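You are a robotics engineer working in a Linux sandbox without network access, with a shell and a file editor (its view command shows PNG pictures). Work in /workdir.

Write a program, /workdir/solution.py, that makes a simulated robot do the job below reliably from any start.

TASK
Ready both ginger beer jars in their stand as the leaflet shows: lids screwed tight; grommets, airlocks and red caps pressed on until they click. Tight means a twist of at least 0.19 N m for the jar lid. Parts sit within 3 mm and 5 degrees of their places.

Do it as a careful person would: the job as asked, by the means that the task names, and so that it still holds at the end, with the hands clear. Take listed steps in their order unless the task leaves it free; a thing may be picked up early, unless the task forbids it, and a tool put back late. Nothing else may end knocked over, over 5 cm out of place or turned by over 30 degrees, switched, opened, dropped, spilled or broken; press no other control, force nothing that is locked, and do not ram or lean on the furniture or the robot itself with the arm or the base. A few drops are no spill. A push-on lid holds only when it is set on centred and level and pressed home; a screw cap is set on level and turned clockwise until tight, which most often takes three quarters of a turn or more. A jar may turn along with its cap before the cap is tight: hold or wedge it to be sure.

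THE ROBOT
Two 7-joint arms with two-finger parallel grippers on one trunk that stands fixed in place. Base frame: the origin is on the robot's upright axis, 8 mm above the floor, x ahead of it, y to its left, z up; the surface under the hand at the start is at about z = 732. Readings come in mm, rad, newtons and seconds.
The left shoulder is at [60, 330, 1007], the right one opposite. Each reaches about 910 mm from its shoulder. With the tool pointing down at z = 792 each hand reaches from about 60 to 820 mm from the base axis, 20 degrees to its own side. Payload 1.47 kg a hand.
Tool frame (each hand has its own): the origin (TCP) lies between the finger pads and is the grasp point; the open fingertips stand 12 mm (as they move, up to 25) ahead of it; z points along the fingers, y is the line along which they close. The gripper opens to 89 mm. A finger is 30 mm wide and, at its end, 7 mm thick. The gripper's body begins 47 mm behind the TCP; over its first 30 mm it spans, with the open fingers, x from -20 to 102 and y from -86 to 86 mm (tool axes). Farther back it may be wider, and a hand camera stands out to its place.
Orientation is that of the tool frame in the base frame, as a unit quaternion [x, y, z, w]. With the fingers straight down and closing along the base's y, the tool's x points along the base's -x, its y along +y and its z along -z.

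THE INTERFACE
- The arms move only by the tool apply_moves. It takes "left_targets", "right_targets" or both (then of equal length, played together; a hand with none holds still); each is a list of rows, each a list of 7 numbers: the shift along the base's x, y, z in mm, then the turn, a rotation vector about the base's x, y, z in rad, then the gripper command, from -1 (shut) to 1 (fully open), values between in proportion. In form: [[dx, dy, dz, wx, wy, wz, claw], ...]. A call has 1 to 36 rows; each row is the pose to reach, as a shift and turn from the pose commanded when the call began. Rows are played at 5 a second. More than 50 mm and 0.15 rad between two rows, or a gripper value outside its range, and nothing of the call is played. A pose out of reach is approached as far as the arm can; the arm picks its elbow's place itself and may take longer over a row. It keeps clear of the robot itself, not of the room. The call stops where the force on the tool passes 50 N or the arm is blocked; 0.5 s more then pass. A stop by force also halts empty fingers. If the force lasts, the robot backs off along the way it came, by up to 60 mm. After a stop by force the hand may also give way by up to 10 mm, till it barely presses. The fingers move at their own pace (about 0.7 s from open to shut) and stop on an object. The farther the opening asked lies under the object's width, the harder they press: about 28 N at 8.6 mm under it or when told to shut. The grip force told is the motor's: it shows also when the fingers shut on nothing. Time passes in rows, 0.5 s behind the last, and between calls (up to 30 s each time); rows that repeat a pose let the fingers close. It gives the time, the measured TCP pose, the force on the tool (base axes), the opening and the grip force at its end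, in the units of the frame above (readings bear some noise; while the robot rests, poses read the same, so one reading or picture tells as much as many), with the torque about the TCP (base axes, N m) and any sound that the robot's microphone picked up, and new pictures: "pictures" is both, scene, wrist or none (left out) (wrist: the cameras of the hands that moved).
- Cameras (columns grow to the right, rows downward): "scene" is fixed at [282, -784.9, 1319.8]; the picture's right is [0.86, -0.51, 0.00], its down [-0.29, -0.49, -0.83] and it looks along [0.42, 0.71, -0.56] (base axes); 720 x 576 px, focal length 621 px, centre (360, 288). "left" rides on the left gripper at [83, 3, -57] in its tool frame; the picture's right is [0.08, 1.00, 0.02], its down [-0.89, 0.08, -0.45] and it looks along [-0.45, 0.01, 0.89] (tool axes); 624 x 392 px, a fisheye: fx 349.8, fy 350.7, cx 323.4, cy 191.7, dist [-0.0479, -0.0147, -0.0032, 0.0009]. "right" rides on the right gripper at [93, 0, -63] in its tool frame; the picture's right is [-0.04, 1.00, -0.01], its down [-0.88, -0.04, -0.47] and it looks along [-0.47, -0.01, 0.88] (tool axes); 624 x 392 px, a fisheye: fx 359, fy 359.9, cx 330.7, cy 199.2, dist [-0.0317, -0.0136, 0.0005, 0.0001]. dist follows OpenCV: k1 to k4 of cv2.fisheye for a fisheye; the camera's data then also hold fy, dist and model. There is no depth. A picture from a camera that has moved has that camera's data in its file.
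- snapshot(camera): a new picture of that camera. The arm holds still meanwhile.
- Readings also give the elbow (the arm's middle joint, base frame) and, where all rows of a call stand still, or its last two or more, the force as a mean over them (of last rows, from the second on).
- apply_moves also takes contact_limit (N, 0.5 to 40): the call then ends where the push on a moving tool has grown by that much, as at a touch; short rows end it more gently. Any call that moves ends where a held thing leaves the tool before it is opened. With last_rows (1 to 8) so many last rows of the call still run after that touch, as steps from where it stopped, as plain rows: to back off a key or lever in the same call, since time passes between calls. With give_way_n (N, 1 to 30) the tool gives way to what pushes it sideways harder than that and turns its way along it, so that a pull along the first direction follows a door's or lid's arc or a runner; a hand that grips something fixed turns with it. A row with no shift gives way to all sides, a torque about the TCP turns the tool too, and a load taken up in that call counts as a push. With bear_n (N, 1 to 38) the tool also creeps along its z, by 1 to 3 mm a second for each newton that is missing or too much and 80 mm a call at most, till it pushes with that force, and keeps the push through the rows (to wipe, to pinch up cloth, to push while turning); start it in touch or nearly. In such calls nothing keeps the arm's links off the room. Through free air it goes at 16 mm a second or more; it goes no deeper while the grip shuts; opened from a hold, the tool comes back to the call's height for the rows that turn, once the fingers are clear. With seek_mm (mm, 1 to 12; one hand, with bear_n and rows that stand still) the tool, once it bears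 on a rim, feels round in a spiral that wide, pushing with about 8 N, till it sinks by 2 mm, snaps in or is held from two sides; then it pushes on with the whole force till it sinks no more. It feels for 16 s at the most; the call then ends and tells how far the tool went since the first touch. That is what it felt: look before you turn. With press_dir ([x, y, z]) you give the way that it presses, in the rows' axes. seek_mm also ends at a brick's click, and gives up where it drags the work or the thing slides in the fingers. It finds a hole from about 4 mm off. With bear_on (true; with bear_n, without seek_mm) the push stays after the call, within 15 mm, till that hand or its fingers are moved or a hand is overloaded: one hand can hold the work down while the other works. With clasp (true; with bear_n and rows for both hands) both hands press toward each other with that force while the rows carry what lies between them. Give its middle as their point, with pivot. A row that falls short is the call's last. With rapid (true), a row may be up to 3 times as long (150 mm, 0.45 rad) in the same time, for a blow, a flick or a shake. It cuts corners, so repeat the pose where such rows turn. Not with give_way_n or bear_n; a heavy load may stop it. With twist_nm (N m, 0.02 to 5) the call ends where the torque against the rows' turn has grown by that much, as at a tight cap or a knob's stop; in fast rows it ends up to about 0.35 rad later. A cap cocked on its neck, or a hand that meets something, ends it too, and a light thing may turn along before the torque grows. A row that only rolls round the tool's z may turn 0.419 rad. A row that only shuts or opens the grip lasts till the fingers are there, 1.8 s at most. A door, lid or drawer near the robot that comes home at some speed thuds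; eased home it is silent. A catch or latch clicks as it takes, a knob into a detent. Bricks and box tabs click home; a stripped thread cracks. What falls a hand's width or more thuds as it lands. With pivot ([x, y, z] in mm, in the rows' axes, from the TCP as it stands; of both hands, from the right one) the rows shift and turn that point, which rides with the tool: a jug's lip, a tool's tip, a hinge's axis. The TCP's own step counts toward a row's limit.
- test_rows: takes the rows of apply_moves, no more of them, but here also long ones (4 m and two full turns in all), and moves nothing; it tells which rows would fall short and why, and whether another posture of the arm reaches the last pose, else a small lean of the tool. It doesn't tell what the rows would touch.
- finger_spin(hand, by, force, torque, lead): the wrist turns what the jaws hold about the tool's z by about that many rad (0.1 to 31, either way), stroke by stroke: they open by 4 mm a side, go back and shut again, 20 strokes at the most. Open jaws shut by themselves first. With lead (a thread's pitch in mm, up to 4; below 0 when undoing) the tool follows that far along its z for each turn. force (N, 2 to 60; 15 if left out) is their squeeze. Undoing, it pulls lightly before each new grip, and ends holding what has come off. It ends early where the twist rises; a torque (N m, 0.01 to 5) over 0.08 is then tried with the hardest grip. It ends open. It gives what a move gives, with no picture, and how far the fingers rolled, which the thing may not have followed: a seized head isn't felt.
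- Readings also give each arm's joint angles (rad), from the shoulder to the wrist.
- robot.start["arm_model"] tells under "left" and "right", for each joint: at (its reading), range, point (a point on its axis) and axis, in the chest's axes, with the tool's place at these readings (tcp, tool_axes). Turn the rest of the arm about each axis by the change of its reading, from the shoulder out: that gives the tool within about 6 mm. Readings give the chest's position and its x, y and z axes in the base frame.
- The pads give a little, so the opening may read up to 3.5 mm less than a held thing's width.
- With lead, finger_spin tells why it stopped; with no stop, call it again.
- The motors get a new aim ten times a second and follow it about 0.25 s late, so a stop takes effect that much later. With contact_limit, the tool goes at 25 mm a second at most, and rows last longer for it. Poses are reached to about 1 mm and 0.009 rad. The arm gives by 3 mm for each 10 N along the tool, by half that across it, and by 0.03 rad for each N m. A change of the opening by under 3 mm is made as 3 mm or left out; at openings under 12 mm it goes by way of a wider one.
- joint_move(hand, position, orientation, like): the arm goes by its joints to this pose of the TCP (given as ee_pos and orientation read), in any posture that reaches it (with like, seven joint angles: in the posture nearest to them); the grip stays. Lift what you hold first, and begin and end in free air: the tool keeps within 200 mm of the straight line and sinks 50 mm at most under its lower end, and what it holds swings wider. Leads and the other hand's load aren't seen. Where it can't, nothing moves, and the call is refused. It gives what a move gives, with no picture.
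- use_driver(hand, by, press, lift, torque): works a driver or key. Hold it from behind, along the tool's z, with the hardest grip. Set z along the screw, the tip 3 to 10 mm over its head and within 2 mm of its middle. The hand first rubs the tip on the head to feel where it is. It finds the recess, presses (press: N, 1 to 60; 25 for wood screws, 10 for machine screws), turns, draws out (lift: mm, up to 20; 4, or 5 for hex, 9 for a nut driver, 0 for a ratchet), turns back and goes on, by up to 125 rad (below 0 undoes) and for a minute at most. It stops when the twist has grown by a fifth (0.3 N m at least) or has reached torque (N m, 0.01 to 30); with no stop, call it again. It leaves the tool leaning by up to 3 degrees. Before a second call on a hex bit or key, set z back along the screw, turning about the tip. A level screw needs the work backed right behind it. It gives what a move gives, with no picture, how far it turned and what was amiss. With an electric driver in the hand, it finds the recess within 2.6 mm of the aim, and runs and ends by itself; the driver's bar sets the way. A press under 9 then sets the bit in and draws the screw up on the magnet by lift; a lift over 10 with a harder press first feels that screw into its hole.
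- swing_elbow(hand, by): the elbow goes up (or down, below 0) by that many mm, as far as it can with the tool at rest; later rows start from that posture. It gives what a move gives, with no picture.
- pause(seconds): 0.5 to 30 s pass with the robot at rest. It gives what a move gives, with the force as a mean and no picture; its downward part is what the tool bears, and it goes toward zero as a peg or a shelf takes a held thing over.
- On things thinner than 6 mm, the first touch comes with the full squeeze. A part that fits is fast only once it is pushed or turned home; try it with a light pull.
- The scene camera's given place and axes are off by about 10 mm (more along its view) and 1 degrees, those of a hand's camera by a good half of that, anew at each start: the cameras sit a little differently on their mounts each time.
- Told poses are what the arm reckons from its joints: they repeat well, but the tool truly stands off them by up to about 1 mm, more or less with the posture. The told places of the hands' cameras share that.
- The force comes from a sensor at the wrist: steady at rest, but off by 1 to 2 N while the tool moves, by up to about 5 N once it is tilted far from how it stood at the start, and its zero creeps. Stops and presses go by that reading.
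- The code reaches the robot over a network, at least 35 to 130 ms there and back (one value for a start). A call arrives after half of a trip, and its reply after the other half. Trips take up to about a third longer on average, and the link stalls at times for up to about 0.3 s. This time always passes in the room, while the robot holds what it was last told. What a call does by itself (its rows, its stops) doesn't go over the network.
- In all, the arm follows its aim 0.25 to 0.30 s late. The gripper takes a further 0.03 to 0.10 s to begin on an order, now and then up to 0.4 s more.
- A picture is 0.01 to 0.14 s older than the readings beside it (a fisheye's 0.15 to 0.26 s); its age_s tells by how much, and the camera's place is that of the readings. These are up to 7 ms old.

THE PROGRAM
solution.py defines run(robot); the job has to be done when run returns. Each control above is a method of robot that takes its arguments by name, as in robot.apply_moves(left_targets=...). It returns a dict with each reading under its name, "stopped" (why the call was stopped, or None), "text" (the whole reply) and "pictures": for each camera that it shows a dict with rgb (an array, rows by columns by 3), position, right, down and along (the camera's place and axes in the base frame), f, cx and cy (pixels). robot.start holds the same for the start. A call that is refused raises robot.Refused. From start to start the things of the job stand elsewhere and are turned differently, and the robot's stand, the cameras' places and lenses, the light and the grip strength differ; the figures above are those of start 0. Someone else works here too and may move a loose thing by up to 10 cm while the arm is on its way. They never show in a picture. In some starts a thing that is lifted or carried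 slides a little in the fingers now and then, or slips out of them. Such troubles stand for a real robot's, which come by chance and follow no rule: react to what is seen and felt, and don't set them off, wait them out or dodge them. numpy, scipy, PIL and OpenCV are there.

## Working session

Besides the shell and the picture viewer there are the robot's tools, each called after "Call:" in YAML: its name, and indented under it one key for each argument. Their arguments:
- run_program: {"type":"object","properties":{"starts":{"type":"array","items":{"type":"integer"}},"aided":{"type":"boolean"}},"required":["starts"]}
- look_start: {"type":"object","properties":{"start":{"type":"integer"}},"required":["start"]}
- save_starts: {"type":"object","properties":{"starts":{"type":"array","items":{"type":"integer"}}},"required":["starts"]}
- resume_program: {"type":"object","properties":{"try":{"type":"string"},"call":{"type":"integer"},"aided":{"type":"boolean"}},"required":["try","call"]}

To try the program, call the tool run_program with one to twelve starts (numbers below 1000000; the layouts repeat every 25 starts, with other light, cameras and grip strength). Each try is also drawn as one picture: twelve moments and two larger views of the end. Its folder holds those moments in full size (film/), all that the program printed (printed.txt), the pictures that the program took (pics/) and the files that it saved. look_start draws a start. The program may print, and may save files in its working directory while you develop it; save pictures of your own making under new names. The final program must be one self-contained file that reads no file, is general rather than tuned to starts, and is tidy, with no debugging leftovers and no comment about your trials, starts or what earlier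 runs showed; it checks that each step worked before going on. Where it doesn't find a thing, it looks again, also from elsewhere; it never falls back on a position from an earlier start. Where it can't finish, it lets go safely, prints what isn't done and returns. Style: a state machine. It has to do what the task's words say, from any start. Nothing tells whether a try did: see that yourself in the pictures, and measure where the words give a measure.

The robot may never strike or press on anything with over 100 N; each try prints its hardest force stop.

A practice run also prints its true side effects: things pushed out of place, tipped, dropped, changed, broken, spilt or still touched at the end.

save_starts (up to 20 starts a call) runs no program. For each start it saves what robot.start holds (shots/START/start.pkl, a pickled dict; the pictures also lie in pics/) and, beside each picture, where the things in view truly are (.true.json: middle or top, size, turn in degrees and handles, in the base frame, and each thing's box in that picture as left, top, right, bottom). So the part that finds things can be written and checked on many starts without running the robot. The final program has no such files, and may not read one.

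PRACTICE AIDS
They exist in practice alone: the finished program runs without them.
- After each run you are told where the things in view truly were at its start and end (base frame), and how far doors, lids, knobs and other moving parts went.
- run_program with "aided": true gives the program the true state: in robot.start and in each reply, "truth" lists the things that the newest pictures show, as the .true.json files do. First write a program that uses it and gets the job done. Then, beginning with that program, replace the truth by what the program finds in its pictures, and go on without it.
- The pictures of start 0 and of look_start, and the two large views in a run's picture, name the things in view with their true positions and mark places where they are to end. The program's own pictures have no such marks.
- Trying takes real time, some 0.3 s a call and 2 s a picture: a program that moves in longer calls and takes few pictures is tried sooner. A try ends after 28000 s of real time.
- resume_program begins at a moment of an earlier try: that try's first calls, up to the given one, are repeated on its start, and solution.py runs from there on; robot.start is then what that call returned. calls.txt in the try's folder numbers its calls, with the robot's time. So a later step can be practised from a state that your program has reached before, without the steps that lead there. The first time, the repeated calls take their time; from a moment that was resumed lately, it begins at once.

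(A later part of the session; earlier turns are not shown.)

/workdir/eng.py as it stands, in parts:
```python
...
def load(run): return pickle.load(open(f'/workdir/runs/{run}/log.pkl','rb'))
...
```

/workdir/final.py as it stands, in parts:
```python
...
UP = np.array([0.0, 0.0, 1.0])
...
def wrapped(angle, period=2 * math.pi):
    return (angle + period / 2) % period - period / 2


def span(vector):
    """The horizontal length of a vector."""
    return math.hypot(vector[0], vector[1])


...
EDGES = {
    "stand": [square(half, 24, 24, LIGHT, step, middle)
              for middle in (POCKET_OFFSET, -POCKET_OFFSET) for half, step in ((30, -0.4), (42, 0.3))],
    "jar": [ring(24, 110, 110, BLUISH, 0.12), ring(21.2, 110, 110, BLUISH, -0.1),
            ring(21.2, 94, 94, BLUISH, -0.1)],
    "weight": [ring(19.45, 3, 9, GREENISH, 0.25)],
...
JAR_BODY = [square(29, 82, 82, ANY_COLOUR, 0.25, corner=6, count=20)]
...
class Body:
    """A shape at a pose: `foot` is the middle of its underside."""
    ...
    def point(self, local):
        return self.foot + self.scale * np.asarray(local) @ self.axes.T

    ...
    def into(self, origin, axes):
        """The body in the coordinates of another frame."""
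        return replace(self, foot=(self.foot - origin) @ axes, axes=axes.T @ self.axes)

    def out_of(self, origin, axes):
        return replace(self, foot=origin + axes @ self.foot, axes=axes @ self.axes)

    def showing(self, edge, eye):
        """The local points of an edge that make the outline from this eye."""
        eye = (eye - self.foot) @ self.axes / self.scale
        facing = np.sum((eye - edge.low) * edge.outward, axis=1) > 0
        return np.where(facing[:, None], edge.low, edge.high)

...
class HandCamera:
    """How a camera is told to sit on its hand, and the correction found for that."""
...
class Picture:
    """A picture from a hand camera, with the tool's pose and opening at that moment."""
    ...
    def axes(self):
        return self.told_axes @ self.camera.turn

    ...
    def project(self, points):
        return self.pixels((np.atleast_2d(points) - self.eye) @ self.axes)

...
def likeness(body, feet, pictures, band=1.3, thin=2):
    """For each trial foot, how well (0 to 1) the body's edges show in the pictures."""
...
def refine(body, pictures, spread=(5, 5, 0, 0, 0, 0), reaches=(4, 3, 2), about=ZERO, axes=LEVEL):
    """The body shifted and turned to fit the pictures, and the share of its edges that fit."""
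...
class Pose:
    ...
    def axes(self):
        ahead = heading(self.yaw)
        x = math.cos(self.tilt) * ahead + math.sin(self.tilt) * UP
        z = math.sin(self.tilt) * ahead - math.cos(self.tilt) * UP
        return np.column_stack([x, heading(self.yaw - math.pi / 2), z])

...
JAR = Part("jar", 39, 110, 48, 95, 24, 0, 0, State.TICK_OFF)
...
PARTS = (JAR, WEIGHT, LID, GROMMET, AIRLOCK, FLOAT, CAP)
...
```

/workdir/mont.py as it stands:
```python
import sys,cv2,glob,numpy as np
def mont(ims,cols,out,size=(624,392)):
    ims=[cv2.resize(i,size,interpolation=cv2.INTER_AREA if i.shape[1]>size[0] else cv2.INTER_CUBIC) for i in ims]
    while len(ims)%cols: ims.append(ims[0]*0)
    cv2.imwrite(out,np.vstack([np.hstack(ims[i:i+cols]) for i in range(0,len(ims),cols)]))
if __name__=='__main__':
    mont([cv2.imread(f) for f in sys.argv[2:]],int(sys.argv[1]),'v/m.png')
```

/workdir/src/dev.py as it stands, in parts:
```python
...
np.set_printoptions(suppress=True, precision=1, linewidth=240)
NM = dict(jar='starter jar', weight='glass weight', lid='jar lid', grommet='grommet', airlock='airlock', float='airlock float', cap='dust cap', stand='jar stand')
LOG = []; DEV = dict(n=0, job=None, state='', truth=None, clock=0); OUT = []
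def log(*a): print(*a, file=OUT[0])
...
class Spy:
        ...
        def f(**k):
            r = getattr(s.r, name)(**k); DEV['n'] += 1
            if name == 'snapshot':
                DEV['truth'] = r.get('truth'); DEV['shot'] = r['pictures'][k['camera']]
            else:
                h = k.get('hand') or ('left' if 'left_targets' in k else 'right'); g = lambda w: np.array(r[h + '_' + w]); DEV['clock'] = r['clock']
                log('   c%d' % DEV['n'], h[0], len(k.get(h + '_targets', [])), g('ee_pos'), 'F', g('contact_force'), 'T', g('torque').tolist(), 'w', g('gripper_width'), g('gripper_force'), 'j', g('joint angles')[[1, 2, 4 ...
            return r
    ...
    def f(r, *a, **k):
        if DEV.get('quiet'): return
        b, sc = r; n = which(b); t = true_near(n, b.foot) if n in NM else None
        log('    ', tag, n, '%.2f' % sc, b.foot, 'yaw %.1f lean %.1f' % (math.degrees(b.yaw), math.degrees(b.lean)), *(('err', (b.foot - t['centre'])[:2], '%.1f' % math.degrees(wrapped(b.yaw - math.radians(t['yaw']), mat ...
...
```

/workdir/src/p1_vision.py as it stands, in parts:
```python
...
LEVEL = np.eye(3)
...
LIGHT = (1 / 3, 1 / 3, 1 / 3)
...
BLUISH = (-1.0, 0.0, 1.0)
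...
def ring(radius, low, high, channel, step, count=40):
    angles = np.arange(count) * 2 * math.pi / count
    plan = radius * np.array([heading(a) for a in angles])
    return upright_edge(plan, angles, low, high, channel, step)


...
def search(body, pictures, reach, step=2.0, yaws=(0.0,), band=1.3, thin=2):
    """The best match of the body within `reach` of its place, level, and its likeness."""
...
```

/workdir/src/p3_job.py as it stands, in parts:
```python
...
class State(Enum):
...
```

```bash
cd /workdir && ls -l --time-style=full-iso runs/012*/pics/000_left.png runs/012*/film.png | cut -c30-; cat > seg.sh <<'E'
#!/bin/bash
# seg.sh run from to
awk -v a=$2 -v b=$3 '{ if (match($0,/ c[0-9]+/)) n=substr($0,RSTART+2,RLENGTH-2)+0 } n>=a && n<=b' runs/$1/out.txt | sed -E 's/ +/ /g; s/\[ /[/g; s/ \]/]/g; s/\.0,/,/g; s/stopped in row ([0-9]+) \([a-z ]+\)/STOP\1/; s/the force on the tool changed by as much.*/touch/; s/; the commanded pose.*//' | if [ -z "$4" ]; then sed -E 's/ j \[[^]]*\] el \[[^]]*\]//; s/ T \[[^]]*\]//'; else cat; fi
E
chmod +x seg.sh; ./seg.sh 012_start0 327 376
```

```text
186 1970-01-01 00:00:00.000000000 +0000 runs/012_start0/film.png
449 1970-01-01 00:00:00.000000000 +0000 runs/012_start0/pics/000_left.png
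730 1970-01-01 00:00:00.000000000 +0000 runs/012_start3/film.png
768 1970-01-01 00:00:00.000000000 +0000 runs/012_start3/pics/000_left.png
 c327 l 18 [389.4 329.8 1021.6] F [-0.5 0. -0.4] w 12.8 0.1 
STATE right grommet find c327 t514
 c328 r 7 [428.2 -377.2 908.3] F [0.4 0.2 0.3] w 88.0 0.1 
 pic 56 c329 [483, -384, 749.0] y2 t0 [742, 756.0]
 search grommet 1.00 [483.4 -383.6 741.5] yaw 0.0 lean 0.0 err [0.4 0.4] 
 search grommet 1.00 [483.4 -384.6 741.5] yaw 0.0 lean 0.0 err [0.4 -0.6] 
 refine grommet 1.00 [483.4 -383.9 741.5] yaw 0.0 lean 0.0 err [0.4 0.1] 
STATE right grommet grasp c329 t516
 c330 r 6 [479.6 -383.9 907.7] F [0.5 0. 0.4] w 53.2 0.0 
 c331 r 8 [479.7 -383.7 805.2] F [0.2 -0.1 0.4] w 35.2 0.1 
 pic 57 c332 [483, -384, 749.0] y2 t0 [742, 756.0]
 search grommet 1.00 [482.4 -383.9 741.5] yaw 0.0 lean 0.0 err [-0.6 0.1] 
 refine grommet 1.00 [483.3 -383.8 741.5] yaw 0.0 lean 0.0 err [0.3 0.2] 
 c333 r 10 [479.8 -384.2 776.] F [0.5 0. 0.5] w 35.2 0.0 
 c334 r 2 [479.8 -384.3 776.2] F [0.7 -0.1 0.9] w 20.0 1.8 
 pic 58 c335 [483, -385, 749.0] y3 t0 [742, 756.0]
 c336 r 7 [479.5 -383.7 903.4] F [0.1 -0.1 0.4] w 20.0 1.6 
STATE right grommet carry c336 t530
 c337 r 12 [572.2 -200.9 903.5] F [0.2 0. 0.3] w 20.0 2.5 
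 pic 59 c338 [575, -200, 876.0] y24 t0 [869, 883.0]
 search lid 1.00 [624.5 -189.1 838.3] yaw 0.0 lean 0.0 err [0.5 -1.1] 
 refine lid 0.98 [624.8 -188.2 838.3] yaw 0.0 lean 0.0 err [0.8 -0.2] 
STATE right grommet set c338 t534
 c339 r 7 [621.1 -190.1 892.2] F [0.3 0. 0.3] w 22.8 8.4 
 pic 60 c340 [624, -190, 865.0] y24 t0 [858, 872.0]
 c341 r 10 [621. -189.7 887.3] F [0.1 0.7 0.6] w 22.8 8.8 STOP6: touch
 c342 r 10 [624.1 -187.5 882.7] F [-3.5 -1.3 8.1] w 22.0 7.1 the right tool went since the first touch: [2.3, 1.8, -1.2]
 c343 r 1 [624.6 -187.4 882.6] F [-7.4 -2.1 16.4] w 22.0 7.2 
 c344 r 2 [623.7 -187.8 882.3] F [0.4 -0.2 0.5] w 32.8 0.0 
 c345 r 3 [624.3 -187.1 896.5] F [0.5 -0.1 0.5] w 32.8 0.0 
STATE right grommet check c345 t560
 c346 r 5 [595.7 -193.8 911.7] F [0.6 0.1 0.3] w 88.0 0.1 
 pic 61 c347 [625, -188, 857.0] y40 t0 [850, 864.0]
 search grommet 1.00 [623.8 -188.2 848.7] yaw 0.0 lean 0.0 err [-1.2 -0.2] 
 refine grommet 1.00 [624.7 -188.2 848.7] yaw 0.0 lean 0.0 err [-0.3 -0.2] 
STATE right grommet press c347 t561
 c348 r 8 [639.6 -182.4 891.3] F [0.2 1.1 6.3] w 12.0 0.1 
 c349 r 8 [639.9 -182.8 891.5] F [0.8 -0.4 2.3] w 12.0 0.0 STOP3: touch
 c350 r 1 [639. -182.8 891.3] F [2. 0.2 4.6] w 12.0 0.1 
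 c351 r 1 [639.4 -183.1 891.1] F [0.1 0.3 7.9] w 12.0 0.2 
 c352 r 1 [640.3 -183.3 890.6] F [0.5 0. 11.1] w 12.0 0.7 
 c353 r 1 [640.2 -183.3 890.5] F [1. 0.1 13.] w 12.0 0.3 
 c354 r 1 [640.1 -183.3 890.5] F [0.8 -0.3 17.1] w 12.0 0.3 
 c355 r 1 [639.4 -183.5 890.] F [-0.5 0.2 19.4] w 12.8 1.8 heard: snap
 c356 r 6 [633.5 -184.5 904.2] F [0.4 0.1 0.] w 12.0 0.1 
STATE right grommet tick_off c356 t572
STATE right grommet choose c356 t572
STATE right airlock find c356 t572
 c357 r 11 [596.9 -429.8 907.3] F [0.5 0. 0.3] w 88.8 0.1 
 pic 62 c358 [652, -440, 774.0] y130 t0 [742, 807.0]
 search airlock 1.00 [652.6 -440.4 741.5] yaw 0.0 lean 0.0 err [0.6 -0.4] 
 search airlock 1.00 [652.6 -440.4 741.5] yaw 0.0 lean 0.0 err [0.6 -0.4] 
 refine airlock 1.00 [652.5 -440.5 741.5] yaw -0.0 lean 0.0 err [0.5 -0.5] 
STATE right airlock grasp c358 t575
 c359 r 6 [647.7 -439.1 907.2] F [0.7 0. 0.2] w 60.8 0.1 
 c360 r 5 [648.1 -439.7 855.9] F [0.6 -0.1 0.2] w 42.8 0.0 
 pic 63 c361 [652, -440, 774.0] y130 t0 [742, 807.0]
 search airlock 1.00 [652.5 -440.5 741.5] yaw 0.0 lean 0.0 err [0.5 -0.5] 
 refine airlock 0.95 [652.4 -440.6 741.5] yaw -0.0 lean 0.0 err [0.4 -0.6] 
 c362 r 13 [648.3 -439.7 813.5] F [0.6 -0.1 0.2] w 42.8 0.0 
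 c363 r 2 [648.4 -439.7 813.7] F [0.5 -0.2 2.6] w 30.4 27.3 
 pic 64 c364 [652, -440, 774.0] y130 t0 [741, 807.0]
 c365 r 7 [647.4 -439.3 949.] F [0.5 -0.1 0.1] w 30.4 27.8 
STATE right airlock carry c365 t588
 c366 r 14 [570.8 -200.7 949.5] F [0.5 -0.2 -0.1] w 30.4 28.2 
 pic 65 c367 [574, -200, 910.0] y155 t1 [877, 943.0]
 search lid 1.00 [624.8 -189.2 838.3] yaw 0.0 lean 0.0 err [-0.2 -1.2] 
 refine lid 1.00 [625.4 -188.3 838.3] yaw 0.0 lean 0.0 err [0.4 -0.3] 
STATE right airlock set c367 t591
 c368 r 7 [619.9 -189.2 938.1] F [0.4 -0.1 -0.2] w 30.4 28.1 
 pic 66 c369 [624, -188, 899.0] y155 t1 [866, 932.0]
 c370 r 15 [620.3 -189.4 933.] F [1.3 -0.1 -0.7] w 30.4 28.4 STOP6: touch
 c371 r 10 [620.4 -189.5 922.4] F [1.5 0.5 7.4] w 30.0 27.7 the right tool went since the first touch: [-0.2, -0.1, -0.6]
 c372 r 1 [621.6 -189.5 921.] F [-3.5 -0.3 22.8] w 30.0 28.0 heard: snap
 c373 r 2 [621.2 -189.4 921.1] F [0.5 0. 0.2] w 41.2 0.0 
 c374 r 5 [617.8 -190.6 942.8] F [0.3 0. 0.3] w 41.2 0.2 
STATE right airlock check c374 t618
 c375 r 5 [589.7 -198.1 957.6] F [0.5 0.1 0.] w 88.0 0.0 
 pic 67 c376 [624, -188, 882.0] y152 t0 [850, 915.0]
 search airlock 0.79 [624.4 -188.3 849.] yaw 0.0 lean 0.0 err [0.4 -0.3] 
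 refine airlock 0.72 [624.7 -188.2 849.] yaw 0.0 lean 0.0 err [0.7 -0.2] 
STATE right airlock press c376 t620
STATE right airlock tick_off c376 t620
STATE right airlock choose c376 t620
```

```bash
cd /workdir && cat > tr.py <<'E'
import sys,pickle,glob,numpy as np
# changes of truth through a run
L=pickle.load(open(f'runs/{sys.argv[1]}/log.pkl','rb')); a,b=int(sys.argv[2]),int(sys.argv[3]); K=[]
for i,e in enumerate(L):
    for t in e['truth']:
        if not any(k['name']==t['name'] and np.linalg.norm(np.subtract(k['centre'],t['centre']))<4 for k in K):
            K.append(t)
            if a<=e['n']<=b: print(i,e['n'],e['hand'],e['tag'],'|',t['name'],t['centre'],t['tilt'],t['foot_top_z'])
E
python tr.py 012_start0 376 450; ./seg.sh 012_start0 87 95;  ./seg.sh 012_start0 450 456
```

```text
67 376 right airlock check | airlock [624.0, -188.0, 882.0] 0 [850.0, 915.0]
71 388 left airlock carry | airlock [644.0, -80.0, 910.0] 1 [877.0, 943.0]
72 390 left airlock set | airlock [685.0, -108.0, 899.0] 1 [866.0, 932.0]
73 396 left airlock check | airlock [686.0, -109.0, 884.0] 0 [851.0, 916.0]
77 420 left float carry | airlock float [644.0, -81.0, 943.0] 0 [928.0, 957.0]
78 422 left float set | airlock float [686.0, -109.0, 932.0] 0 [917.0, 946.0]
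79 428 left float check | airlock float [686.0, -109.0, 896.0] 0 [882.0, 910.0]
83 440 right float carry | airlock float [575.0, -202.0, 928.0] 0 [914.0, 943.0]
84 442 right float set | airlock float [623.0, -189.0, 917.0] 0 [902.0, 931.0]
84 442 right float set | grommet [825.0, -202.0, 747.0] 91 [733.0, 762.0]
84 442 right float set | airlock [819.0, -228.0, 747.0] 91 [725.0, 769.0]
85 448 right float check | airlock float [623.0, -189.0, 869.0] 0 [854.0, 883.0]
85 448 right float check | grommet [866.0, -211.0, 747.0] 90 [731.0, 764.0]
85 448 right float check | airlock [860.0, -237.0, 747.0] 90 [727.0, 768.0]
 c87 l 17 [389.6 329.7 1021.1] F [-0.3 -0.1 -0.3] w 88.0 0.0 
STATE right weight find c87 t154
 c88 r 10 [558.9 -321.6 896.4] F [-0.2 0.4 -0.3] w 88.0 0.1 
 pic 30 c89 [614, -321, 752.0] y-72 t0 [742, 763.0]
 search weight 1.00 [614.4 -320.9 741.5] yaw 0.0 lean 0.0 err [0.4 0.1] 
 search weight 1.00 [614.4 -321.9 741.5] yaw 0.0 lean 0.0 err [0.4 -0.9] 
 refine weight 1.00 [614.3 -321. 741.5] yaw 0.0 lean 0.0 err [0.3 0.] 
STATE right weight grasp c89 t157
 c90 r 6 [611.1 -321.5 896.2] F [0. 0.2 -0.2] w 43.6 0.1 
 c91 r 7 [610.7 -321.7 812.4] F [-0.1 0.7 -0.1] w 25.6 0.0 
 pic 31 c92 [547, -379, 752.0] y-73 t0 [742, 763.0]
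 search weight 0.02 [608.3 -324. 741.5] yaw 0.0 lean 0.0 err [61.3 55.] 
STATE right weight find c92 t164
 c93 r 8 [558.4 -321.2 896.1] F [-0.2 0.5 -0.2] w 87.6 0.1 
 pic 32 c94 [547, -379, 752.0] y-73 t0 [742, 763.0]
 search weight 1.00 [548.3 -379. 741.5] yaw 0.0 lean 0.0 err [1.3 0.] 
 search weight 1.00 [547.3 -380. 741.5] yaw 0.0 lean 0.0 err [0.3 -1.] 
 refine weight 1.00 [547.8 -379.5 741.5] yaw -0.0 lean 0.0 err [0.8 -0.5] 
STATE right weight grasp c94 t166
 c95 r 6 [544.6 -379.7 896.4] F [0.2 0.3 -0.1] w 42.8 0.0 
 pic 86 c450 [570, -459, 748.0] y-70 t0 [742, 754.0]
 search cap 0.99 [570.6 -459.5 741.5] yaw 0.0 lean 0.0 err [0.6 -0.5] 
 search cap 0.97 [570.6 -459.5 741.5] yaw 0.0 lean 0.0 err [0.6 -0.5] 
 refine cap 1.00 [570.7 -459.5 741.5] yaw 0.0 lean 0.0 err [0.7 -0.5] 
STATE right cap grasp c450 t745
 c451 r 6 [566.1 -459.5 943.1] F [0.5 0. 0.4] w 66.8 0.0 
 c452 r 10 [565.6 -459.5 786.7] F [0.7 -0.2 0.3] w 48.8 0.0 
 pic 87 c453 [570, -459, 748.0] y-70 t0 [742, 754.0]
 search cap 1.00 [569.7 -459.5 741.5] yaw 0.0 lean 0.0 err [-0.3 -0.5] 
 refine cap 1.00 [570.1 -459.2 741.5] yaw 0.0 lean 0.0 err [0.1 -0.2] 
 c454 r 11 [565.4 -459.8 767.1] F [0.3 -0.2 0.7] w 48.8 0.1 STOP9: touch
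STATE right cap find c454 t758
 c455 r 11 [516.7 -445.1 959.1] F [0.3 -0.1 0.1] w 88.0 0.0 
 pic 88 c456 [570, -459, 748.0] y-70 t0 [742, 754.0]
 search cap 0.98 [570.1 -459.2 741.5] yaw 0.0 lean 0.0 err [0.1 -0.2] 
 search cap 0.96 [570.1 -459.2 741.5] yaw 0.0 lean 0.0 err [0.1 -0.2] 
 refine cap 1.00 [570.6 -459.1 741.5] yaw 0.0 lean 0.0 err [0.6 -0.1] 
STATE right cap grasp c456 t760
```

View /workdir/runs/012_start0/film.png

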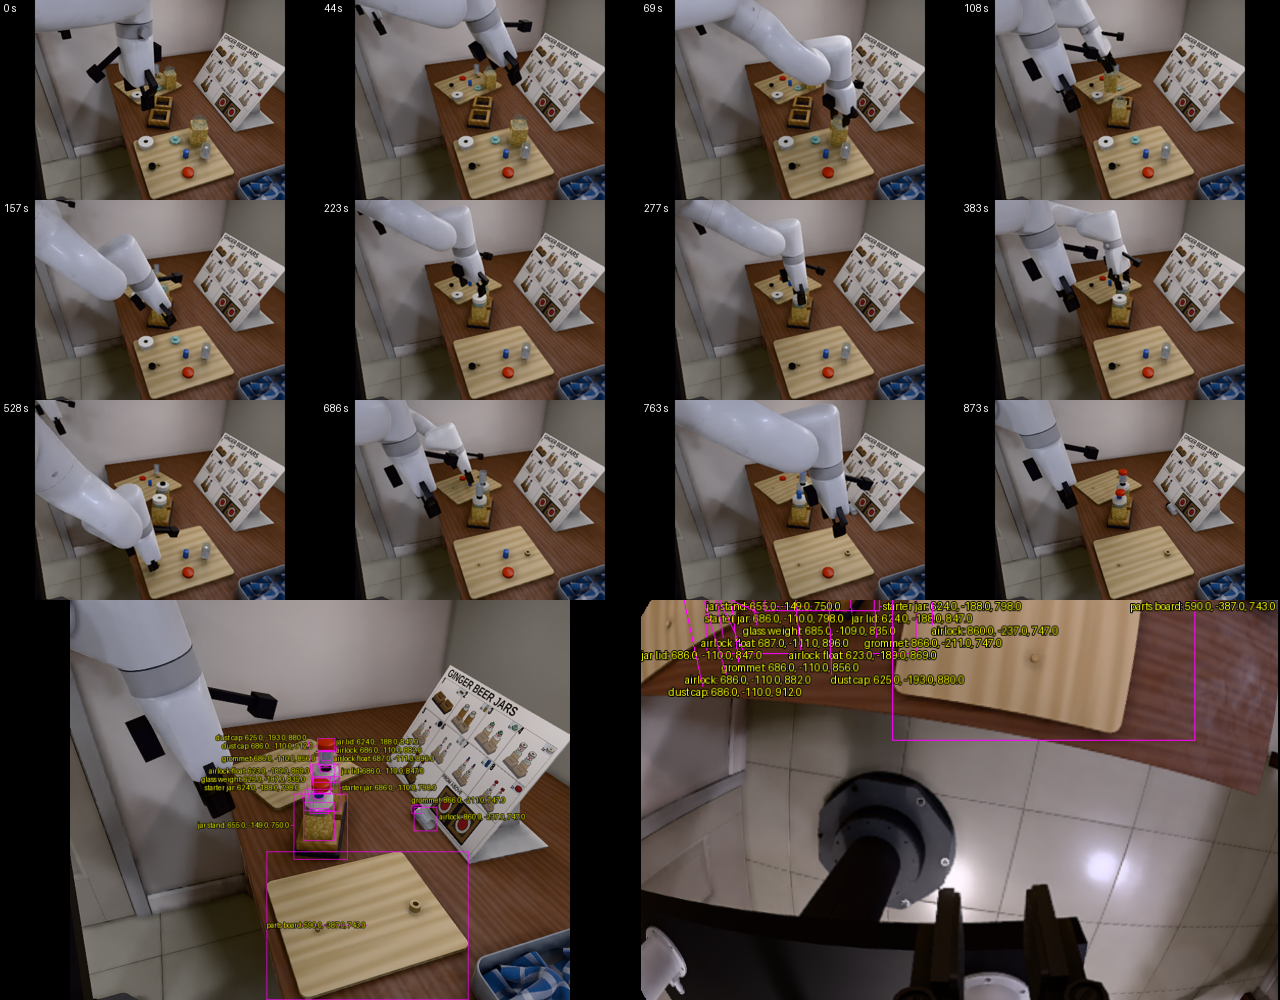

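```bash
cd /workdir && ./seg.sh 012_start0 434 442 | grep -v -E "search|refine"; ./seg.sh 012_start0 415 419 | grep -v -E "search|refine"; ./seg.sh 012_start0 491 511;  ./seg.sh 012_start0 190 203 1 | sed -E 's/ j \[.*//'
```

```text
 pic 81 c434 [604, -400, 756.0] y-65 t0 [742, 770.0]
 c435 r 10 [599.1 -400.4 773.3] F [0.2 -0.1 0.2] w 31.2 0.1 
 c436 r 2 [599.1 -400.5 773.3] F [0.4 -0.1 0.2] w 19.2 27.9 
 pic 82 c437 [604, -401, 756.0] y-66 t0 [742, 770.0]
 c438 r 10 [599.5 -400.3 960.9] F [0.7 0. 0.] w 19.2 27.6 
STATE right float carry c438 t728
 c439 r 12 [570.2 -202.8 945.8] F [0.2 0.1 0.2] w 19.2 27.9 
 pic 83 c440 [575, -202, 928.0] y-44 t0 [914, 943.0]
STATE right float set c440 t731
 c441 r 7 [618.3 -190.4 934.3] F [0.5 -0.1 0.1] w 19.2 27.7 heard: pop, thud
 pic 84 c442 [623, -189, 917.0] y-44 t0 [902, 931.0]
 c415 l 10 [720.7 80.2 790.1] F [-0.4 -0.1 -0.2] w 31.2 0.1 
 c416 l 2 [720.7 80.2 790.3] F [-0.4 -0.1 0.1] w 19.2 27.9 
 pic 76 c417 [723, 79, 756.0] y165 t0 [742, 770.0]
 c418 l 10 [720.5 79.9 977.9] F [-0.3 -0.1 -0.4] w 19.2 27.4 
STATE left float carry c418 t690
 c419 l 11 [642.2 -79.3 976.8] F [-0.6 0.1 -0.3] w 19.2 27.7 
 pic 97 c491 [646, -82, 936.0] y179 t0 [929, 942.0]
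 search lid 1.00 [686.7 -109.5 838.4] yaw 0.0 lean 0.0 err [0.7 -0.5] 
 refine lid 1.00 [686.7 -109. 838.4] yaw 0.0 lean 0.0 err [0.7 -0.] 
STATE left cap set c491 t827
 c492 l 7 [685.5 -108.5 948.3] F [-0.6 0.2 -0.3] w 36.4 27.8 
 pic 98 c493 [687, -110, 924.0] y179 t0 [918, 930.0]
 c494 l 12 [685.6 -108.7 944.3] F [-0.9 0.3 -0.6] w 36.4 28.9 STOP6: touch
 c495 l 10 [684.8 -108.7 937.4] F [-1.8 0.8 7.1] w 36.4 28.0 the left tool went since the first touch: [-0.5, -0.2, -0.2]
 c496 l 1 [685.8 -109.2 937.5] F [-3. 1.2 13.6] w 36.4 28.0 
 c497 l 2 [686. -109.3 937.4] F [-0.6 0.1 -0.2] w 46.4 0.1 
 c498 l 4 [684.3 -108.4 947.5] F [-0.7 0.3 -0.6] w 46.4 0.0 
STATE left cap check c498 t853
 c499 l 5 [659.9 -90.8 962.8] F [-0.5 0. -0.3] w 87.6 0.1 
 pic 99 c500 [686, -109, 913.0] y-178 t0 [907, 919.0]
 search cap 1.00 [685.7 -110. 905.4] yaw 0.0 lean 0.0 err [-0.3 -1.] 
 refine cap 0.82 [686.3 -109.7 905.4] yaw 0.0 lean 0.0 err [0.3 -0.7] 
STATE left cap press c500 t855
 c501 l 8 [689.8 -112.9 947.8] F [-1.3 0.1 8.8] w 22.4 0.8 
 c502 l 8 [689.5 -112.8 948.3] F [-0.5 0.2 1.] w 22.4 0.3 STOP4: touch
 c503 l 1 [689. -112.2 948.1] F [-0.3 -1.2 3.1] w 22.4 0.3 
 c504 l 1 [689.1 -112.6 947.9] F [-0.7 -0.1 4.9] w 22.4 0.4 
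 c505 l 1 [689.2 -112.4 947.8] F [-0.9 -0.5 7.5] w 22.4 0.1 
 c506 l 1 [689.1 -112.6 947.7] F [-0.7 -0.1 9.2] w 22.4 0.3 
 c507 l 1 [689.1 -112.4 947.6] F [-0.7 -0.4 11.8] w 22.4 0.4 
 c508 l 1 [689.6 -112.7 947.6] F [-1.1 0.2 13.6] w 22.4 0.5 
 c509 l 1 [689.1 -112.5 947.6] F [-0.1 -0.1 15.] w 22.4 0.0 
 c510 l 1 [689.7 -112.5 947.4] F [-1.5 0. 17.5] w 22.8 0.4 
 c511 l 1 [688.6 -112.6 946.6] F [0. -0.5 18.5] w 22.8 1.2 heard: snap
 c190 r 3 [622.7 -189. 864.7] F [0.1 -0.6 4.8] T [-0.01, 0.13, 0.03] w 54.4 28.2
 c191 r 3 [622.8 -188.5 864.4] F [0. -0.5 5.] T [-0.03, 0.15, 0.03] w 54.4 27.7
 c192 r 3 [622.8 -188.2 864.3] F [1.3 -0.1 2.7] T [-0.12, 0.14, 0.03] w 54.4 27.8
 c193 r 3 [622.9 -188.1 864.2] F [0.3 1.7 3.6] T [-0.2, -0.03, 0.04] w 54.4 28.2
 c194 r 1 [622.9 -187.7 864.2] F [0.9 0.2 0.2] T [-0.02, -0.02, 0.01] w 54.4 27.6
 c195 r 2 [623.2 -188. 864.9] F [0.1 0.1 0.] T [-0.02, 0.02, 0.0] w 66.8 0.0
 c196 r 8 [622.9 -188.8 864.8] F [0. 0.1 -0.2] T [-0.03, 0, 0.0] w 66.8 0.2
 c197 r 2 [623.2 -189.3 865.1] F [0.6 -0.2 0.] T [0.01, 0.05, 0.0] w 54.0 27.9
 c198 r 3 [623. -188.9 864.9] F [0.2 -0.9 4.5] T [-0.04, 0.16, 0.24] w 54.0 28.2
 c199 r 1 [622.9 -188.8 864.9] F [0.2 -0.8 4.3] T [-0.05, 0.15, 0.27] w 54.0 27.6
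 c200 r 1 [622.9 -188.8 864.9] F [0.2 -1. 5.4] T [-0.04, 0.15, 0.28] w 54.0 27.5
 c201 r 1 [622.9 -188.7 864.9] F [-1.8 -0.8 5.3] T [-0.04, 0.14, 0.33] w 54.0 27.8
 c202 r 1 [622.9 -188.7 864.9] F [0.7 -0.3 0.4] T [-0.04, 0.05, 0.27] w 54.0 27.9
 c203 r 2 [623. -189. 864.9] F [0.2 0.2 0.1] T [-0.04, 0.04, -0.01] w 66.0 0.2
STATE right lid tick_off c203 t327
STATE right lid choose c203 t327
```

```bash
cd /workdir && ls runs/012_start0/pics | sed -n '7,14p' | tr '\n' ' '; grep -m3 "  pic" runs/012_start0/out.txt; cat > off.py <<'E'
import os; os.environ['OMP_NUM_THREADS']='1'
import pickle,glob,sys,time
from final import *
from mont import mont
np.set_printoptions(linewidth=220,suppress=True,precision=1)
NM=dict(jar='starter jar',weight='glass weight',lid='jar lid',grommet='grommet',airlock='airlock',float='airlock float',cap='dust cap',stand='jar stand')
PART={p.name:p for p in PARTS}
def entries(*pats):
    for pat in pats:
        for r in sorted(glob.glob(f'/workdir/runs/{pat}' + ('' if 'start' in pat else '*'))):
            if not os.path.exists(r+'/log.pkl'): continue
            for i,e in enumerate(pickle.load(open(r+'/log.pkl','rb'))):
                e['run']=r; e['i']=i; e['id']='%s:%d'%(r.split('/')[-1].replace('_start','s'),i); yield e
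def rgb(e): return cv2.imread('%s/pics/%03d_%s.png'%(e['run'],e['n'],e['hand']))[...,::-1]
def pic(e):
    cam=HandCamera.__new__(HandCamera); vars(cam).update(e['cam'])
    return Picture(dict(e['pic'],rgb=rgb(e)),cam,e['w'])
def true(e,name,p):
    T=[t for t in e['truth'] or [] if t['name']==NM[name]]
    return min(T,key=lambda t:span(np.array(t['centre'])-p)) if T else None
def draw(e,P,bodies,size=220,zoom=1.2,centre=None,text=''):
    u=P.project(bodies[0].point(bodies[0].edges[0].high.mean(0)) if centre is None else centre)[0]
    o=np.clip(u-size/2,0,[624-size,392-size]).astype(int)
    im=cv2.resize(rgb(e)[o[1]:o[1]+size,o[0]:o[0]+size,::-1],None,fx=zoom,fy=zoom,interpolation=cv2.INTER_CUBIC)
    for b,c in zip(bodies,[(0,255,0),(255,0,255),(0,255,255)]):
        for ed in b.edges:
            for q in (P.project(b.point(b.showing(ed,P.eye)))-o+.5)*zoom-.5: cv2.circle(im,tuple(int(round(x)) for x in q.clip(-999,999)),0,c,-1)
    cv2.putText(im,e['id']+' '+text,(3,12),0,.4,(0,255,255),1); return im
E
cat > a1.py <<'E'
from off import *
R={}
for e in entries(*sys.argv[1:]):
    if not e['part']: continue
    part=PART[e['part']]
    if e['state']=='grasp' and e['w']<part.grip_width+2:
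        P=pic(e); f,ax=e['loose'][part.name]; b=Body(EDGES[part.name]+(JAR_BODY if part is JAR else []),f,ax,e['scale'])
        b2,sh=refine(b,[P],(1.5,1.5,0,0,0,.04*(part is JAR))); held=b2.into(P.tcp,P.tool); h0=b.into(P.tcp,P.tool); o='%-10s y0 %4.1f d %s sh %.2f'%(e['id'],h0.foot[1],held.foot-h0.foot,sh); h0.foot[1]=0
    elif e['state']=='set':
        P=pic(e); t=true(e,part.name,P.tcp); A=np.column_stack([np.cross(P.tool[:,1],-UP),-P.tool[:,1],UP])
        err=lambda b:(b.point(part.height/2*UP)-t['centre'])@A
        b=held.out_of(P.tcp,P.tool); sc=likeness(b,b.foot[None],[P])[0]
        b3,sh=refine(b,[P],(3,1,3,0,.1,.05*(part is JAR)),about=part.height*UP,axes=A)
        R.setdefault(part.name,[]).append(o+' | blind %s seen %s sc %.2f free %s sh %.2f pitch %.1f tt %d'%(err(h0.out_of(P.tcp,P.tool)),err(b),sc,err(b3),sh,math.degrees(b3.axes[:,2]@A[:,0]),t['tilt'])+(' yaw %.1f %.1f %.1f'%tuple(math.degrees(wrapped(x.yaw-math.radians(t['yaw']),math.pi/2)) for x in(h0.out_of(P.tcp,P.tool),b,b3)) if part is JAR else ''))
for k,v in R.items(): print(k); print('\n'.join(v))
E
python a1.py 012
```

```text
006_left.json 006_left.png 009_left.json 009_left.png 011_left.json 011_left.png 014_left.json 014_left.png   pic 0 c4 
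  pic 1 c6 
  pic 2 c8 [ WARN:0@0.254] global loadsave.cpp:275 findDecoder imread_('/workdir/runs/012_start0/pics/036_right.png'): can't open/read file: check file path/integrity
Traceback (most recent call last):
  File "/workdir/a1.py", line 7, in <module>
    P=pic(e); f,ax=e['loose'][part.name]; b=Body(EDGES[part.name]+(JAR_BODY if part is JAR else []),f,ax,e['scale'])
  File "/workdir/off.py", line 17, in pic
    return Picture(dict(e['pic'],rgb=rgb(e)),cam,e['w'])
                                     ~~~^^^
  File "/workdir/off.py", line 14, in rgb
    def rgb(e): return cv2.imread('%s/pics/%03d_%s.png'%(e['run'],e['n'],e['hand']))[...,::-1]
                       ~~~~~~~~~~~~~~~~~~~~~~~~~~~~~~~~~~~~~~~~~~~~~~~~~~~~~~~~~~~~~^^^^^^^^^^
TypeError: 'NoneType' object is not subscriptable
```

```bash
cd /workdir && ls runs/012_start0/pics/*.png | sed 's/.*\///; s/.png//' | tr '\n' ' ' | cut -c1-900; echo; grep "  pic" runs/012_start0/out.txt | awk '{print $3}' | head -30 | tr '\n' ' '; du -sh runs/012_start0; df -h /workdir | tail -1
```

```text
000_left 000_right 000_scene 006_left 009_left 011_left 014_left 016_left 018_left 022_right 025_right 027_right 030_right 032_right 034_right 038_right 042_right 046_right 049_right 052_right 060_right 064_left 067_left 071_left 075_left 077_left 084_left 087_left 091_left 094_left 098_left 100_left 107_left 111_right 114_right 117_right 120_right 124_right 127_right 129_right 136_right 138_right 142_right 145_right 149_right 151_right 158_right 241_left 244_left 248_left 251_left 253_left 259_left 337_left 341_left 344_left 347_left 349_left 355_left 372_right 375_right 379_right 382_right 384_right 392_right 403_right 406_right 410_right 413_right 415_right 423_right 426_left 429_left 432_left 435_left 437_left 444_left 459_left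 462_left 466_left 469_left 471_left 477_left 480_right 483_right 487_right 490_right 492_right 498_right 500_right 503_right 506_right 510_right 513_right 516

c4 c6 c8 c10 c12 c14 c17 c19 c21 c23 c25 c27 c30 c33 c36 c39 c41 c47 c50 c53 c56 c59 c61 c67 c69 c72 c75 c78 c80 c86 37M	runs/012_start0
/dev/vda        252G  2.1G   80G   3% /
```

```bash
cd /workdir && python - <<'E'
s=open('off.py').read()
s=s.replace("            for i,e in enumerate(pickle.load(open(r+'/log.pkl','rb'))):","            L=pickle.load(open(r+'/log.pkl','rb')); F=sorted([f for f in glob.glob(r+'/pics/*.png') if 'scene' not in f],key=lambda f:int(os.path.basename(f).split('_')[0]))[-len(L):]\n            for i,e in enumerate(L):\n                e['file']=F[i]")
s=s.replace("cv2.imread('%s/pics/%03d_%s.png'%(e['run'],e['n'],e['hand']))","cv2.imread(e['file'])")
open('off.py','w').write(s)
E
python a1.py 012
```

```text
jar
012s0:14   y0  0.4 d [-0.1 -0.4 -0. ] sh 0.82 | blind [ 0.3  0.1 -0.1] seen [ 0.2  0.1 -0.1] sc 0.84 free [0.7 0.1 0.3] sh 0.76 pitch -0.2 tt 0 yaw -0.1 -0.4 -1.0
012s0:20   y0  0.4 d [-0.2 -0.3 -0.1] sh 0.77 | blind [ 0.1  0.1 -0.5] seen [-0.1 -0.  -0.5] sc 0.84 free [ 0.1 -0.   0. ] sh 0.82 pitch -0.3 tt 0 yaw 0.2 0.1 0.4
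012s3:14   y0  0.4 d [-0.1 -0.2 -0. ] sh 0.78 | blind [-0.5 -0.1  0.5] seen [-0.7 -0.3  0.5] sc 0.93 free [ 0.3 -0.2  1.5] sh 0.88 pitch -0.2 tt 0 yaw -0.8 0.0 0.2
012s3:20   y0 -0.4 d [ 0.3 -0.   0.2] sh 0.78 | blind [ 0.3 -0.3 -0.2] seen [ 0.6  0.2 -0.2] sc 0.85 free [0.7 0.1 0.2] sh 0.84 pitch 0.3 tt 0 yaw 0.4 0.7 0.7
weight
012s0:26   y0 -0.6 d [0.5 0.4 0.1] sh 1.00 | blind [ 0.4 -0.3 -0.2] seen [ 0.9 -0.1 -0.2] sc 0.80 free [ 0.9 -0.1  0. ] sh 1.00 pitch 1.3 tt 0
012s0:34   y0 -0.5 d [0.7 0.6 0.1] sh 0.83 | blind [0.  0.3 0.6] seen [0.8 0.2 0.6] sc 0.89 free [0.7 0.2 0.4] sh 0.94 pitch 3.0 tt 1
012s3:26   y0 -0.8 d [-0.   0.5 -0. ] sh 0.44 | blind [-0.7 -0.3 -0.3] seen [-0.8  0.  -0.3] sc 0.50 free [-1.3 -0.  -2. ] sh 1.00 pitch -2.5 tt 0
012s3:32   y0  0.9 d [ 0.7 -1.   0.1] sh 0.68 | blind [ 0.8 -0.3  1.2] seen [ 1.6 -0.2  1.2] sc 0.99 free [ 1.8 -0.2  1.7] sh 0.86 pitch 2.5 tt 0
lid
012s0:40   y0  0.6 d [-0.1 -0.6 -0. ] sh 0.95 | blind [ 1.  -0.3  0.4] seen [ 0.8 -0.4  0.4] sc 0.80 free [ 1.1 -0.5  0.8] sh 0.81 pitch -0.0 tt 0
012s0:46   y0 -0.8 d [0.1 0.8 0. ] sh 0.95 | blind [ 0.5 -0.6 -0.2] seen [ 0.6 -0.6 -0.2] sc 0.88 free [ 0.7 -0.6  0.1] sh 0.92 pitch 0.2 tt 0
012s3:38   y0  0.8 d [-0.1 -0.5 -0. ] sh 0.96 | blind [-0.2 -0.6  0.6] seen [-0.3 -0.9  0.6] sc 0.96 free [ 0.5 -0.8  1.6] sh 1.00 pitch -0.1 tt 0
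012s3:44   y0 -1.2 d [0.2 1.2 0.1] sh 0.84 | blind [ 0.6  0.6 -0.3] seen [ 0.7  0.6 -0.3] sc 0.94 free [ 0.6  0.6 -0.6] sh 0.84 pitch 1.2 tt 0
grommet
012s0:52   y0  0.4 d [-0.3 -0.5 -0.1] sh 0.95 | blind [ 1.  -0.1 -0.8] seen [ 0.6 -0.1 -0.8] sc 0.90 free [1.5 0.  0.5] sh 0.71 pitch 0.1 tt 0
012s0:58   y0 -0.9 d [-0.1  0.6 -0. ] sh 0.90 | blind [ 0.8  0.2 -0.4] seen [ 0.7  0.4 -0.4] sc 0.94 free [1.6 0.5 0.6] sh 0.71 pitch 1.0 tt 0
012s3:50   y0 -0.8 d [0.1 0.7 0.1] sh 0.90 | blind [ 0.5 -0.3  0.5] seen [ 0.7 -0.3  0.5] sc 1.00 free [ 1.2 -0.3  1.8] sh 1.00 pitch -0.0 tt 0
012s3:56   y0  0.2 d [-0.1 -0.1 -0. ] sh 0.84 | blind [-0.4 -0.4  1.4] seen [-0.5 -0.5  1.4] sc 0.81 free [ 0.4 -0.5  2.6] sh 0.82 pitch 2.1 tt 1
airlock
012s0:64   y0 -0.3 d [-0.1  0.2 -0. ] sh 0.82 | blind [-0.1 -0.2 -0.2] seen [-0.2 -0.1 -0.2] sc 0.52 free [-0.9 -0.  -0.4] sh 0.61 pitch 2.1 tt 1
012s0:70   y0 -0.5 d [-0.2  0.5 -0.1] sh 0.84 | blind [ 1.5 -0.6 -0.3] seen [ 1.3 -0.6 -0.3] sc 0.58 free [ 1.2 -0.8  0.5] sh 0.57 pitch 1.3 tt 1
012s3:62   y0  0.3 d [-0.  -0.3 -0. ] sh 0.69 | blind [ 0.6 -0.6  1.1] seen [ 0.6 -0.7  1.1] sc 0.48 free [ 1.8 -0.5  2.2] sh 0.57 pitch -0.5 tt 0
012s3:68   y0 -1.1 d [0.  0.8 0. ] sh 0.71 | blind [ 0.8 -0.3 -0.6] seen [ 0.8 -0.1 -0.6] sc 0.63 free [ 1.2 -0.4  0.6] sh 0.56 pitch 0.6 tt 1
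float
012s0:76   y0 -0.4 d [0.2 0.3 0.1] sh 1.00 | blind [ 0.5 -0.4  0.2] seen [ 0.7 -0.3  0.2] sc 1.00 free [ 0.6 -0.1 -0.1] sh 1.00 pitch 0.7 tt 0
012s0:82   y0 -1.4 d [-0.3  1.3 -0.1] sh 1.00 | blind [ 0.  -0.3 -0.2] seen [-0.3 -0.3 -0.2] sc 1.00 free [-0.4 -0.4 -0.6] sh 1.00 pitch 1.1 tt 0
012s3:74   y0 -0.5 d [0.  0.6 0. ] sh 1.00 | blind [ 0.6 -0.2  0.1] seen [ 0.6 -0.3  0.1] sc 0.93 free [ 0.6 -0.   0. ] sh 1.00 pitch 1.1 tt 0
012s3:80   y0  0.8 d [-0.  -0.5 -0. ] sh 1.00 | blind [-0.7 -0.8  0.7] seen [-0.7 -1.1  0.7] sc 1.00 free [-0.8 -1.1  0.6] sh 1.00 pitch 0.2 tt 0
cap
012s0:90   y0  0.5 d [-0.3 -0.5 -0.1] sh 0.96 | blind [ 0.2  0.3 -0.1] seen [-0.1  0.4 -0.1] sc 0.99 free [0.5 0.4 0.7] sh 0.93 pitch 0.3 tt 0
012s0:96   y0 -0.9 d [0.  0.8 0. ] sh 0.89 | blind [ 0.2 -0.1  0.2] seen [0.2 0.  0.2] sc 0.99 free [ 0.5 -0.   0.8] sh 0.96 pitch 0.9 tt 0
012s3:86   y0  0.8 d [-0.3 -0.9 -0.1] sh 0.96 | blind [-0.3 -0.3  1.2] seen [-0.6 -0.3  1.2] sc 0.99 free [ 0.4 -0.3  2.8] sh 1.00 pitch 0.2 tt 0
012s3:92   y0 -1.0 d [0.3 0.9 0.2] sh 1.00 | blind [ 0.3  0.1 -0.2] seen [ 0.7  0.1 -0.2] sc 1.00 free [0.9 0.1 0.2] sh 1.00 pitch 0.8 tt 0
```

```bash
cd /workdir && cat > a2.py <<'E'
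from off import *
ims=[]
cands=dict(sil=ring(16.1,22.5,68,BLUISH,.2),tube=ring(4.1,59,59,LIGHT,.2,20),out=ring(16.1,68,68,BLUISH,.1),i14=ring(14,68,68,BLUISH,-.1),i145=ring(14.5,68,68,BLUISH,-.1),any=ring(16.1,22.5,68,None,.2))
for e in entries(*sys.argv[1:]):
    if e['part']!='airlock': continue
    P=pic(e); t=true(e,'airlock',P.tcp); b=Body([cands['out'],cands['i14']],np.array(t['centre'])-34*e['scale']*UP,LEVEL,e['scale'])
    b,sh=refine(b,[P])
    print(e['id'],e['state'],(b.foot-t['centre'])[:2],' '.join('%s %.2f'%(k,likeness(replace(b,edges=[c]),b.foot[None],[P],.9)[0]) for k,c in cands.items()))
    ims.append(draw(e,P,[replace(b,edges=[cands[k] for k in('sil','tube','i14')])],150,1.7))
mont(ims[:18],6,'v/m.png',(220,220))
E
python a2.py 012; cat > a3.py <<'E'
from off import *
R={}
for e in entries(*sys.argv[1:]):
    if e['state']!='check': continue
    part=PART[e['part']]; P=pic(e); t=true(e,part.name,e['seat']); h=part.set_at if part.fastening is not State.TICK_OFF else part.home
    b,sc=search(Body(EDGES[part.name],e['seat']+h*e['scale']*UP,LEVEL,e['scale']),[P],6,1); b2,sh=refine(b,[P],(5,5,8,0,0,0))
    R.setdefault(part.name,[]).append('%.2f %.2f dz%.1f(%.1f) off%.1f'%(sc,sh,b2.foot[2]-b.foot[2],t['foot_top_z'][0]-b.foot[2],span(refine(b,[P])[0].foot-e['seat'])))
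for k,v in R.items(): print(k,' | '.join(v))
E
python a3.py 012
```

```text
012s0:62 find [ 0.4 -0.5] sil 0.99 tube 1.00 out 1.00 i14 -0.21 i145 -0.74 any 1.00
012s0:63 grasp [ 0.3 -0.5] sil 0.98 tube 0.99 out 1.00 i14 0.56 i145 -0.14 any 1.00
012s0:64 grasp [ 0.1 -1. ] sil 0.98 tube 0.71 out 0.96 i14 0.57 i145 -0.02 any 1.00
012s0:65 carry [ 0.7 -0.5] sil 0.57 tube 0.09 out 0.48 i14 0.28 i145 0.08 any 0.84
012s0:66 set [-0.1 -0.8] sil 0.14 tube 0.68 out 0.51 i14 0.45 i145 0.18 any 0.75
012s0:67 check [ 0.5 -0.1] sil 0.65 tube 1.00 out 0.88 i14 0.34 i145 -0.21 any 0.80
012s0:68 find [ 0.  -0.3] sil 1.00 tube 1.00 out 1.00 i14 -0.58 i145 -0.99 any 1.00
012s0:69 grasp [ 0.2 -0.3] sil 0.97 tube 1.00 out 0.99 i14 0.71 i145 0.06 any 1.00
012s0:70 grasp [-0.4 -0.2] sil 0.97 tube 0.37 out 1.00 i14 0.71 i145 0.03 any 1.00
012s0:71 carry [ 0.6 -1. ] sil 0.84 tube 0.78 out 0.84 i14 0.33 i145 -0.09 any 1.00
012s0:72 set [ 0.6 -1.3] sil 0.51 tube 0.61 out 0.86 i14 0.33 i145 -0.30 any 0.89
012s0:73 check [-0.1 -0.7] sil 0.62 tube 1.00 out 0.86 i14 0.32 i145 -0.29 any 0.81
012s3:60 find [ 0.4 -1. ] sil 1.00 tube 1.00 out 1.00 i14 -0.18 i145 -0.76 any 1.00
012s3:61 grasp [-0.3 -1.2] sil 0.97 tube 1.00 out 1.00 i14 0.80 i145 0.31 any 1.00
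012s3:62 grasp [-0.8 -1.4] sil 0.93 tube 0.83 out 0.97 i14 0.83 i145 0.45 any 1.00
012s3:63 carry [-1.4 -1.6] sil 0.47 tube 0.27 out 0.76 i14 0.75 i145 0.58 any 0.90
012s3:64 set [-0.4 -1.3] sil 0.25 tube 0.54 out 0.76 i14 0.77 i145 0.43 any 0.95
012s3:65 check [-0.4 -1. ] sil 0.62 tube 0.96 out 0.88 i14 0.60 i145 0.27 any 0.74
012s3:66 find [0.3 0.4] sil 0.97 tube 1.00 out 1.00 i14 -0.35 i145 -0.86 any 1.00
012s3:67 grasp [ 0.8 -0.2] sil 0.98 tube 0.98 out 0.98 i14 0.46 i145 -0.27 any 1.00
012s3:68 grasp [ 0.6 -0.2] sil 0.99 tube 0.88 out 1.00 i14 0.61 i145 0.02 any 1.00
012s3:69 carry [ 0.3 -0.4] sil 1.00 tube 0.77 out 0.95 i14 0.37 i145 -0.19 any 1.00
012s3:70 set [ 0.8 -0.6] sil 0.53 tube 0.87 out 0.98 i14 0.48 i145 -0.06 any 0.76
012s3:71 check [0.4 0.6] sil 0.38 tube 0.89 out 0.54 i14 0.39 i145 0.09 any 0.69
jar 0.86 0.85 dz1.2(-0.0) off0.3 | 1.00 0.78 dz0.3(-0.2) off0.2 | 0.86 0.88 dz1.4(0.1) off1.2 | 0.99 0.83 dz0.8(0.7) off0.3
weight 1.00 0.95 dz1.3(0.2) off0.8 | 0.94 0.95 dz-1.3(0.3) off1.8 | 0.92 0.95 dz2.2(0.6) off2.1 | 1.00 0.90 dz1.9(-0.2) off0.5
lid 1.00 0.95 dz1.2(0.7) off0.4 | 1.00 0.98 dz1.1(0.6) off0.7 | 0.98 0.97 dz3.3(1.3) off0.7 | 1.00 1.00 dz2.7(2.2) off0.9
grommet 1.00 1.00 dz2.6(0.6) off0.1 | 1.00 1.00 dz1.9(0.7) off0.1 | 1.00 1.00 dz3.2(1.3) off0.1 | 1.00 1.00 dz3.1(0.4) off0.8
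airlock 0.81 0.75 dz0.8(-0.4) off0.4 | 0.77 0.68 dz3.1(0.5) off0.7 | 0.74 0.72 dz2.9(0.3) off0.7 | 0.59 0.47 dz11.2(1.2) off0.0
float 0.92 0.95 dz-3.5(0.6) off0.8 | 0.51 0.97 dz-26.9(-27.3) off5.3 | 0.87 1.00 dz1.7(0.5) off2.2 | 0.67 0.80 dz-1.6(-0.5) off1.1
cap 0.40 0.30 dz2.6(-32.4) off8.1 | 1.00 0.93 dz0.4(0.5) off0.9 | 0.99 0.82 dz2.5(0.5) off0.8 | 0.98 0.88 dz1.4(1.6) off0.3
```

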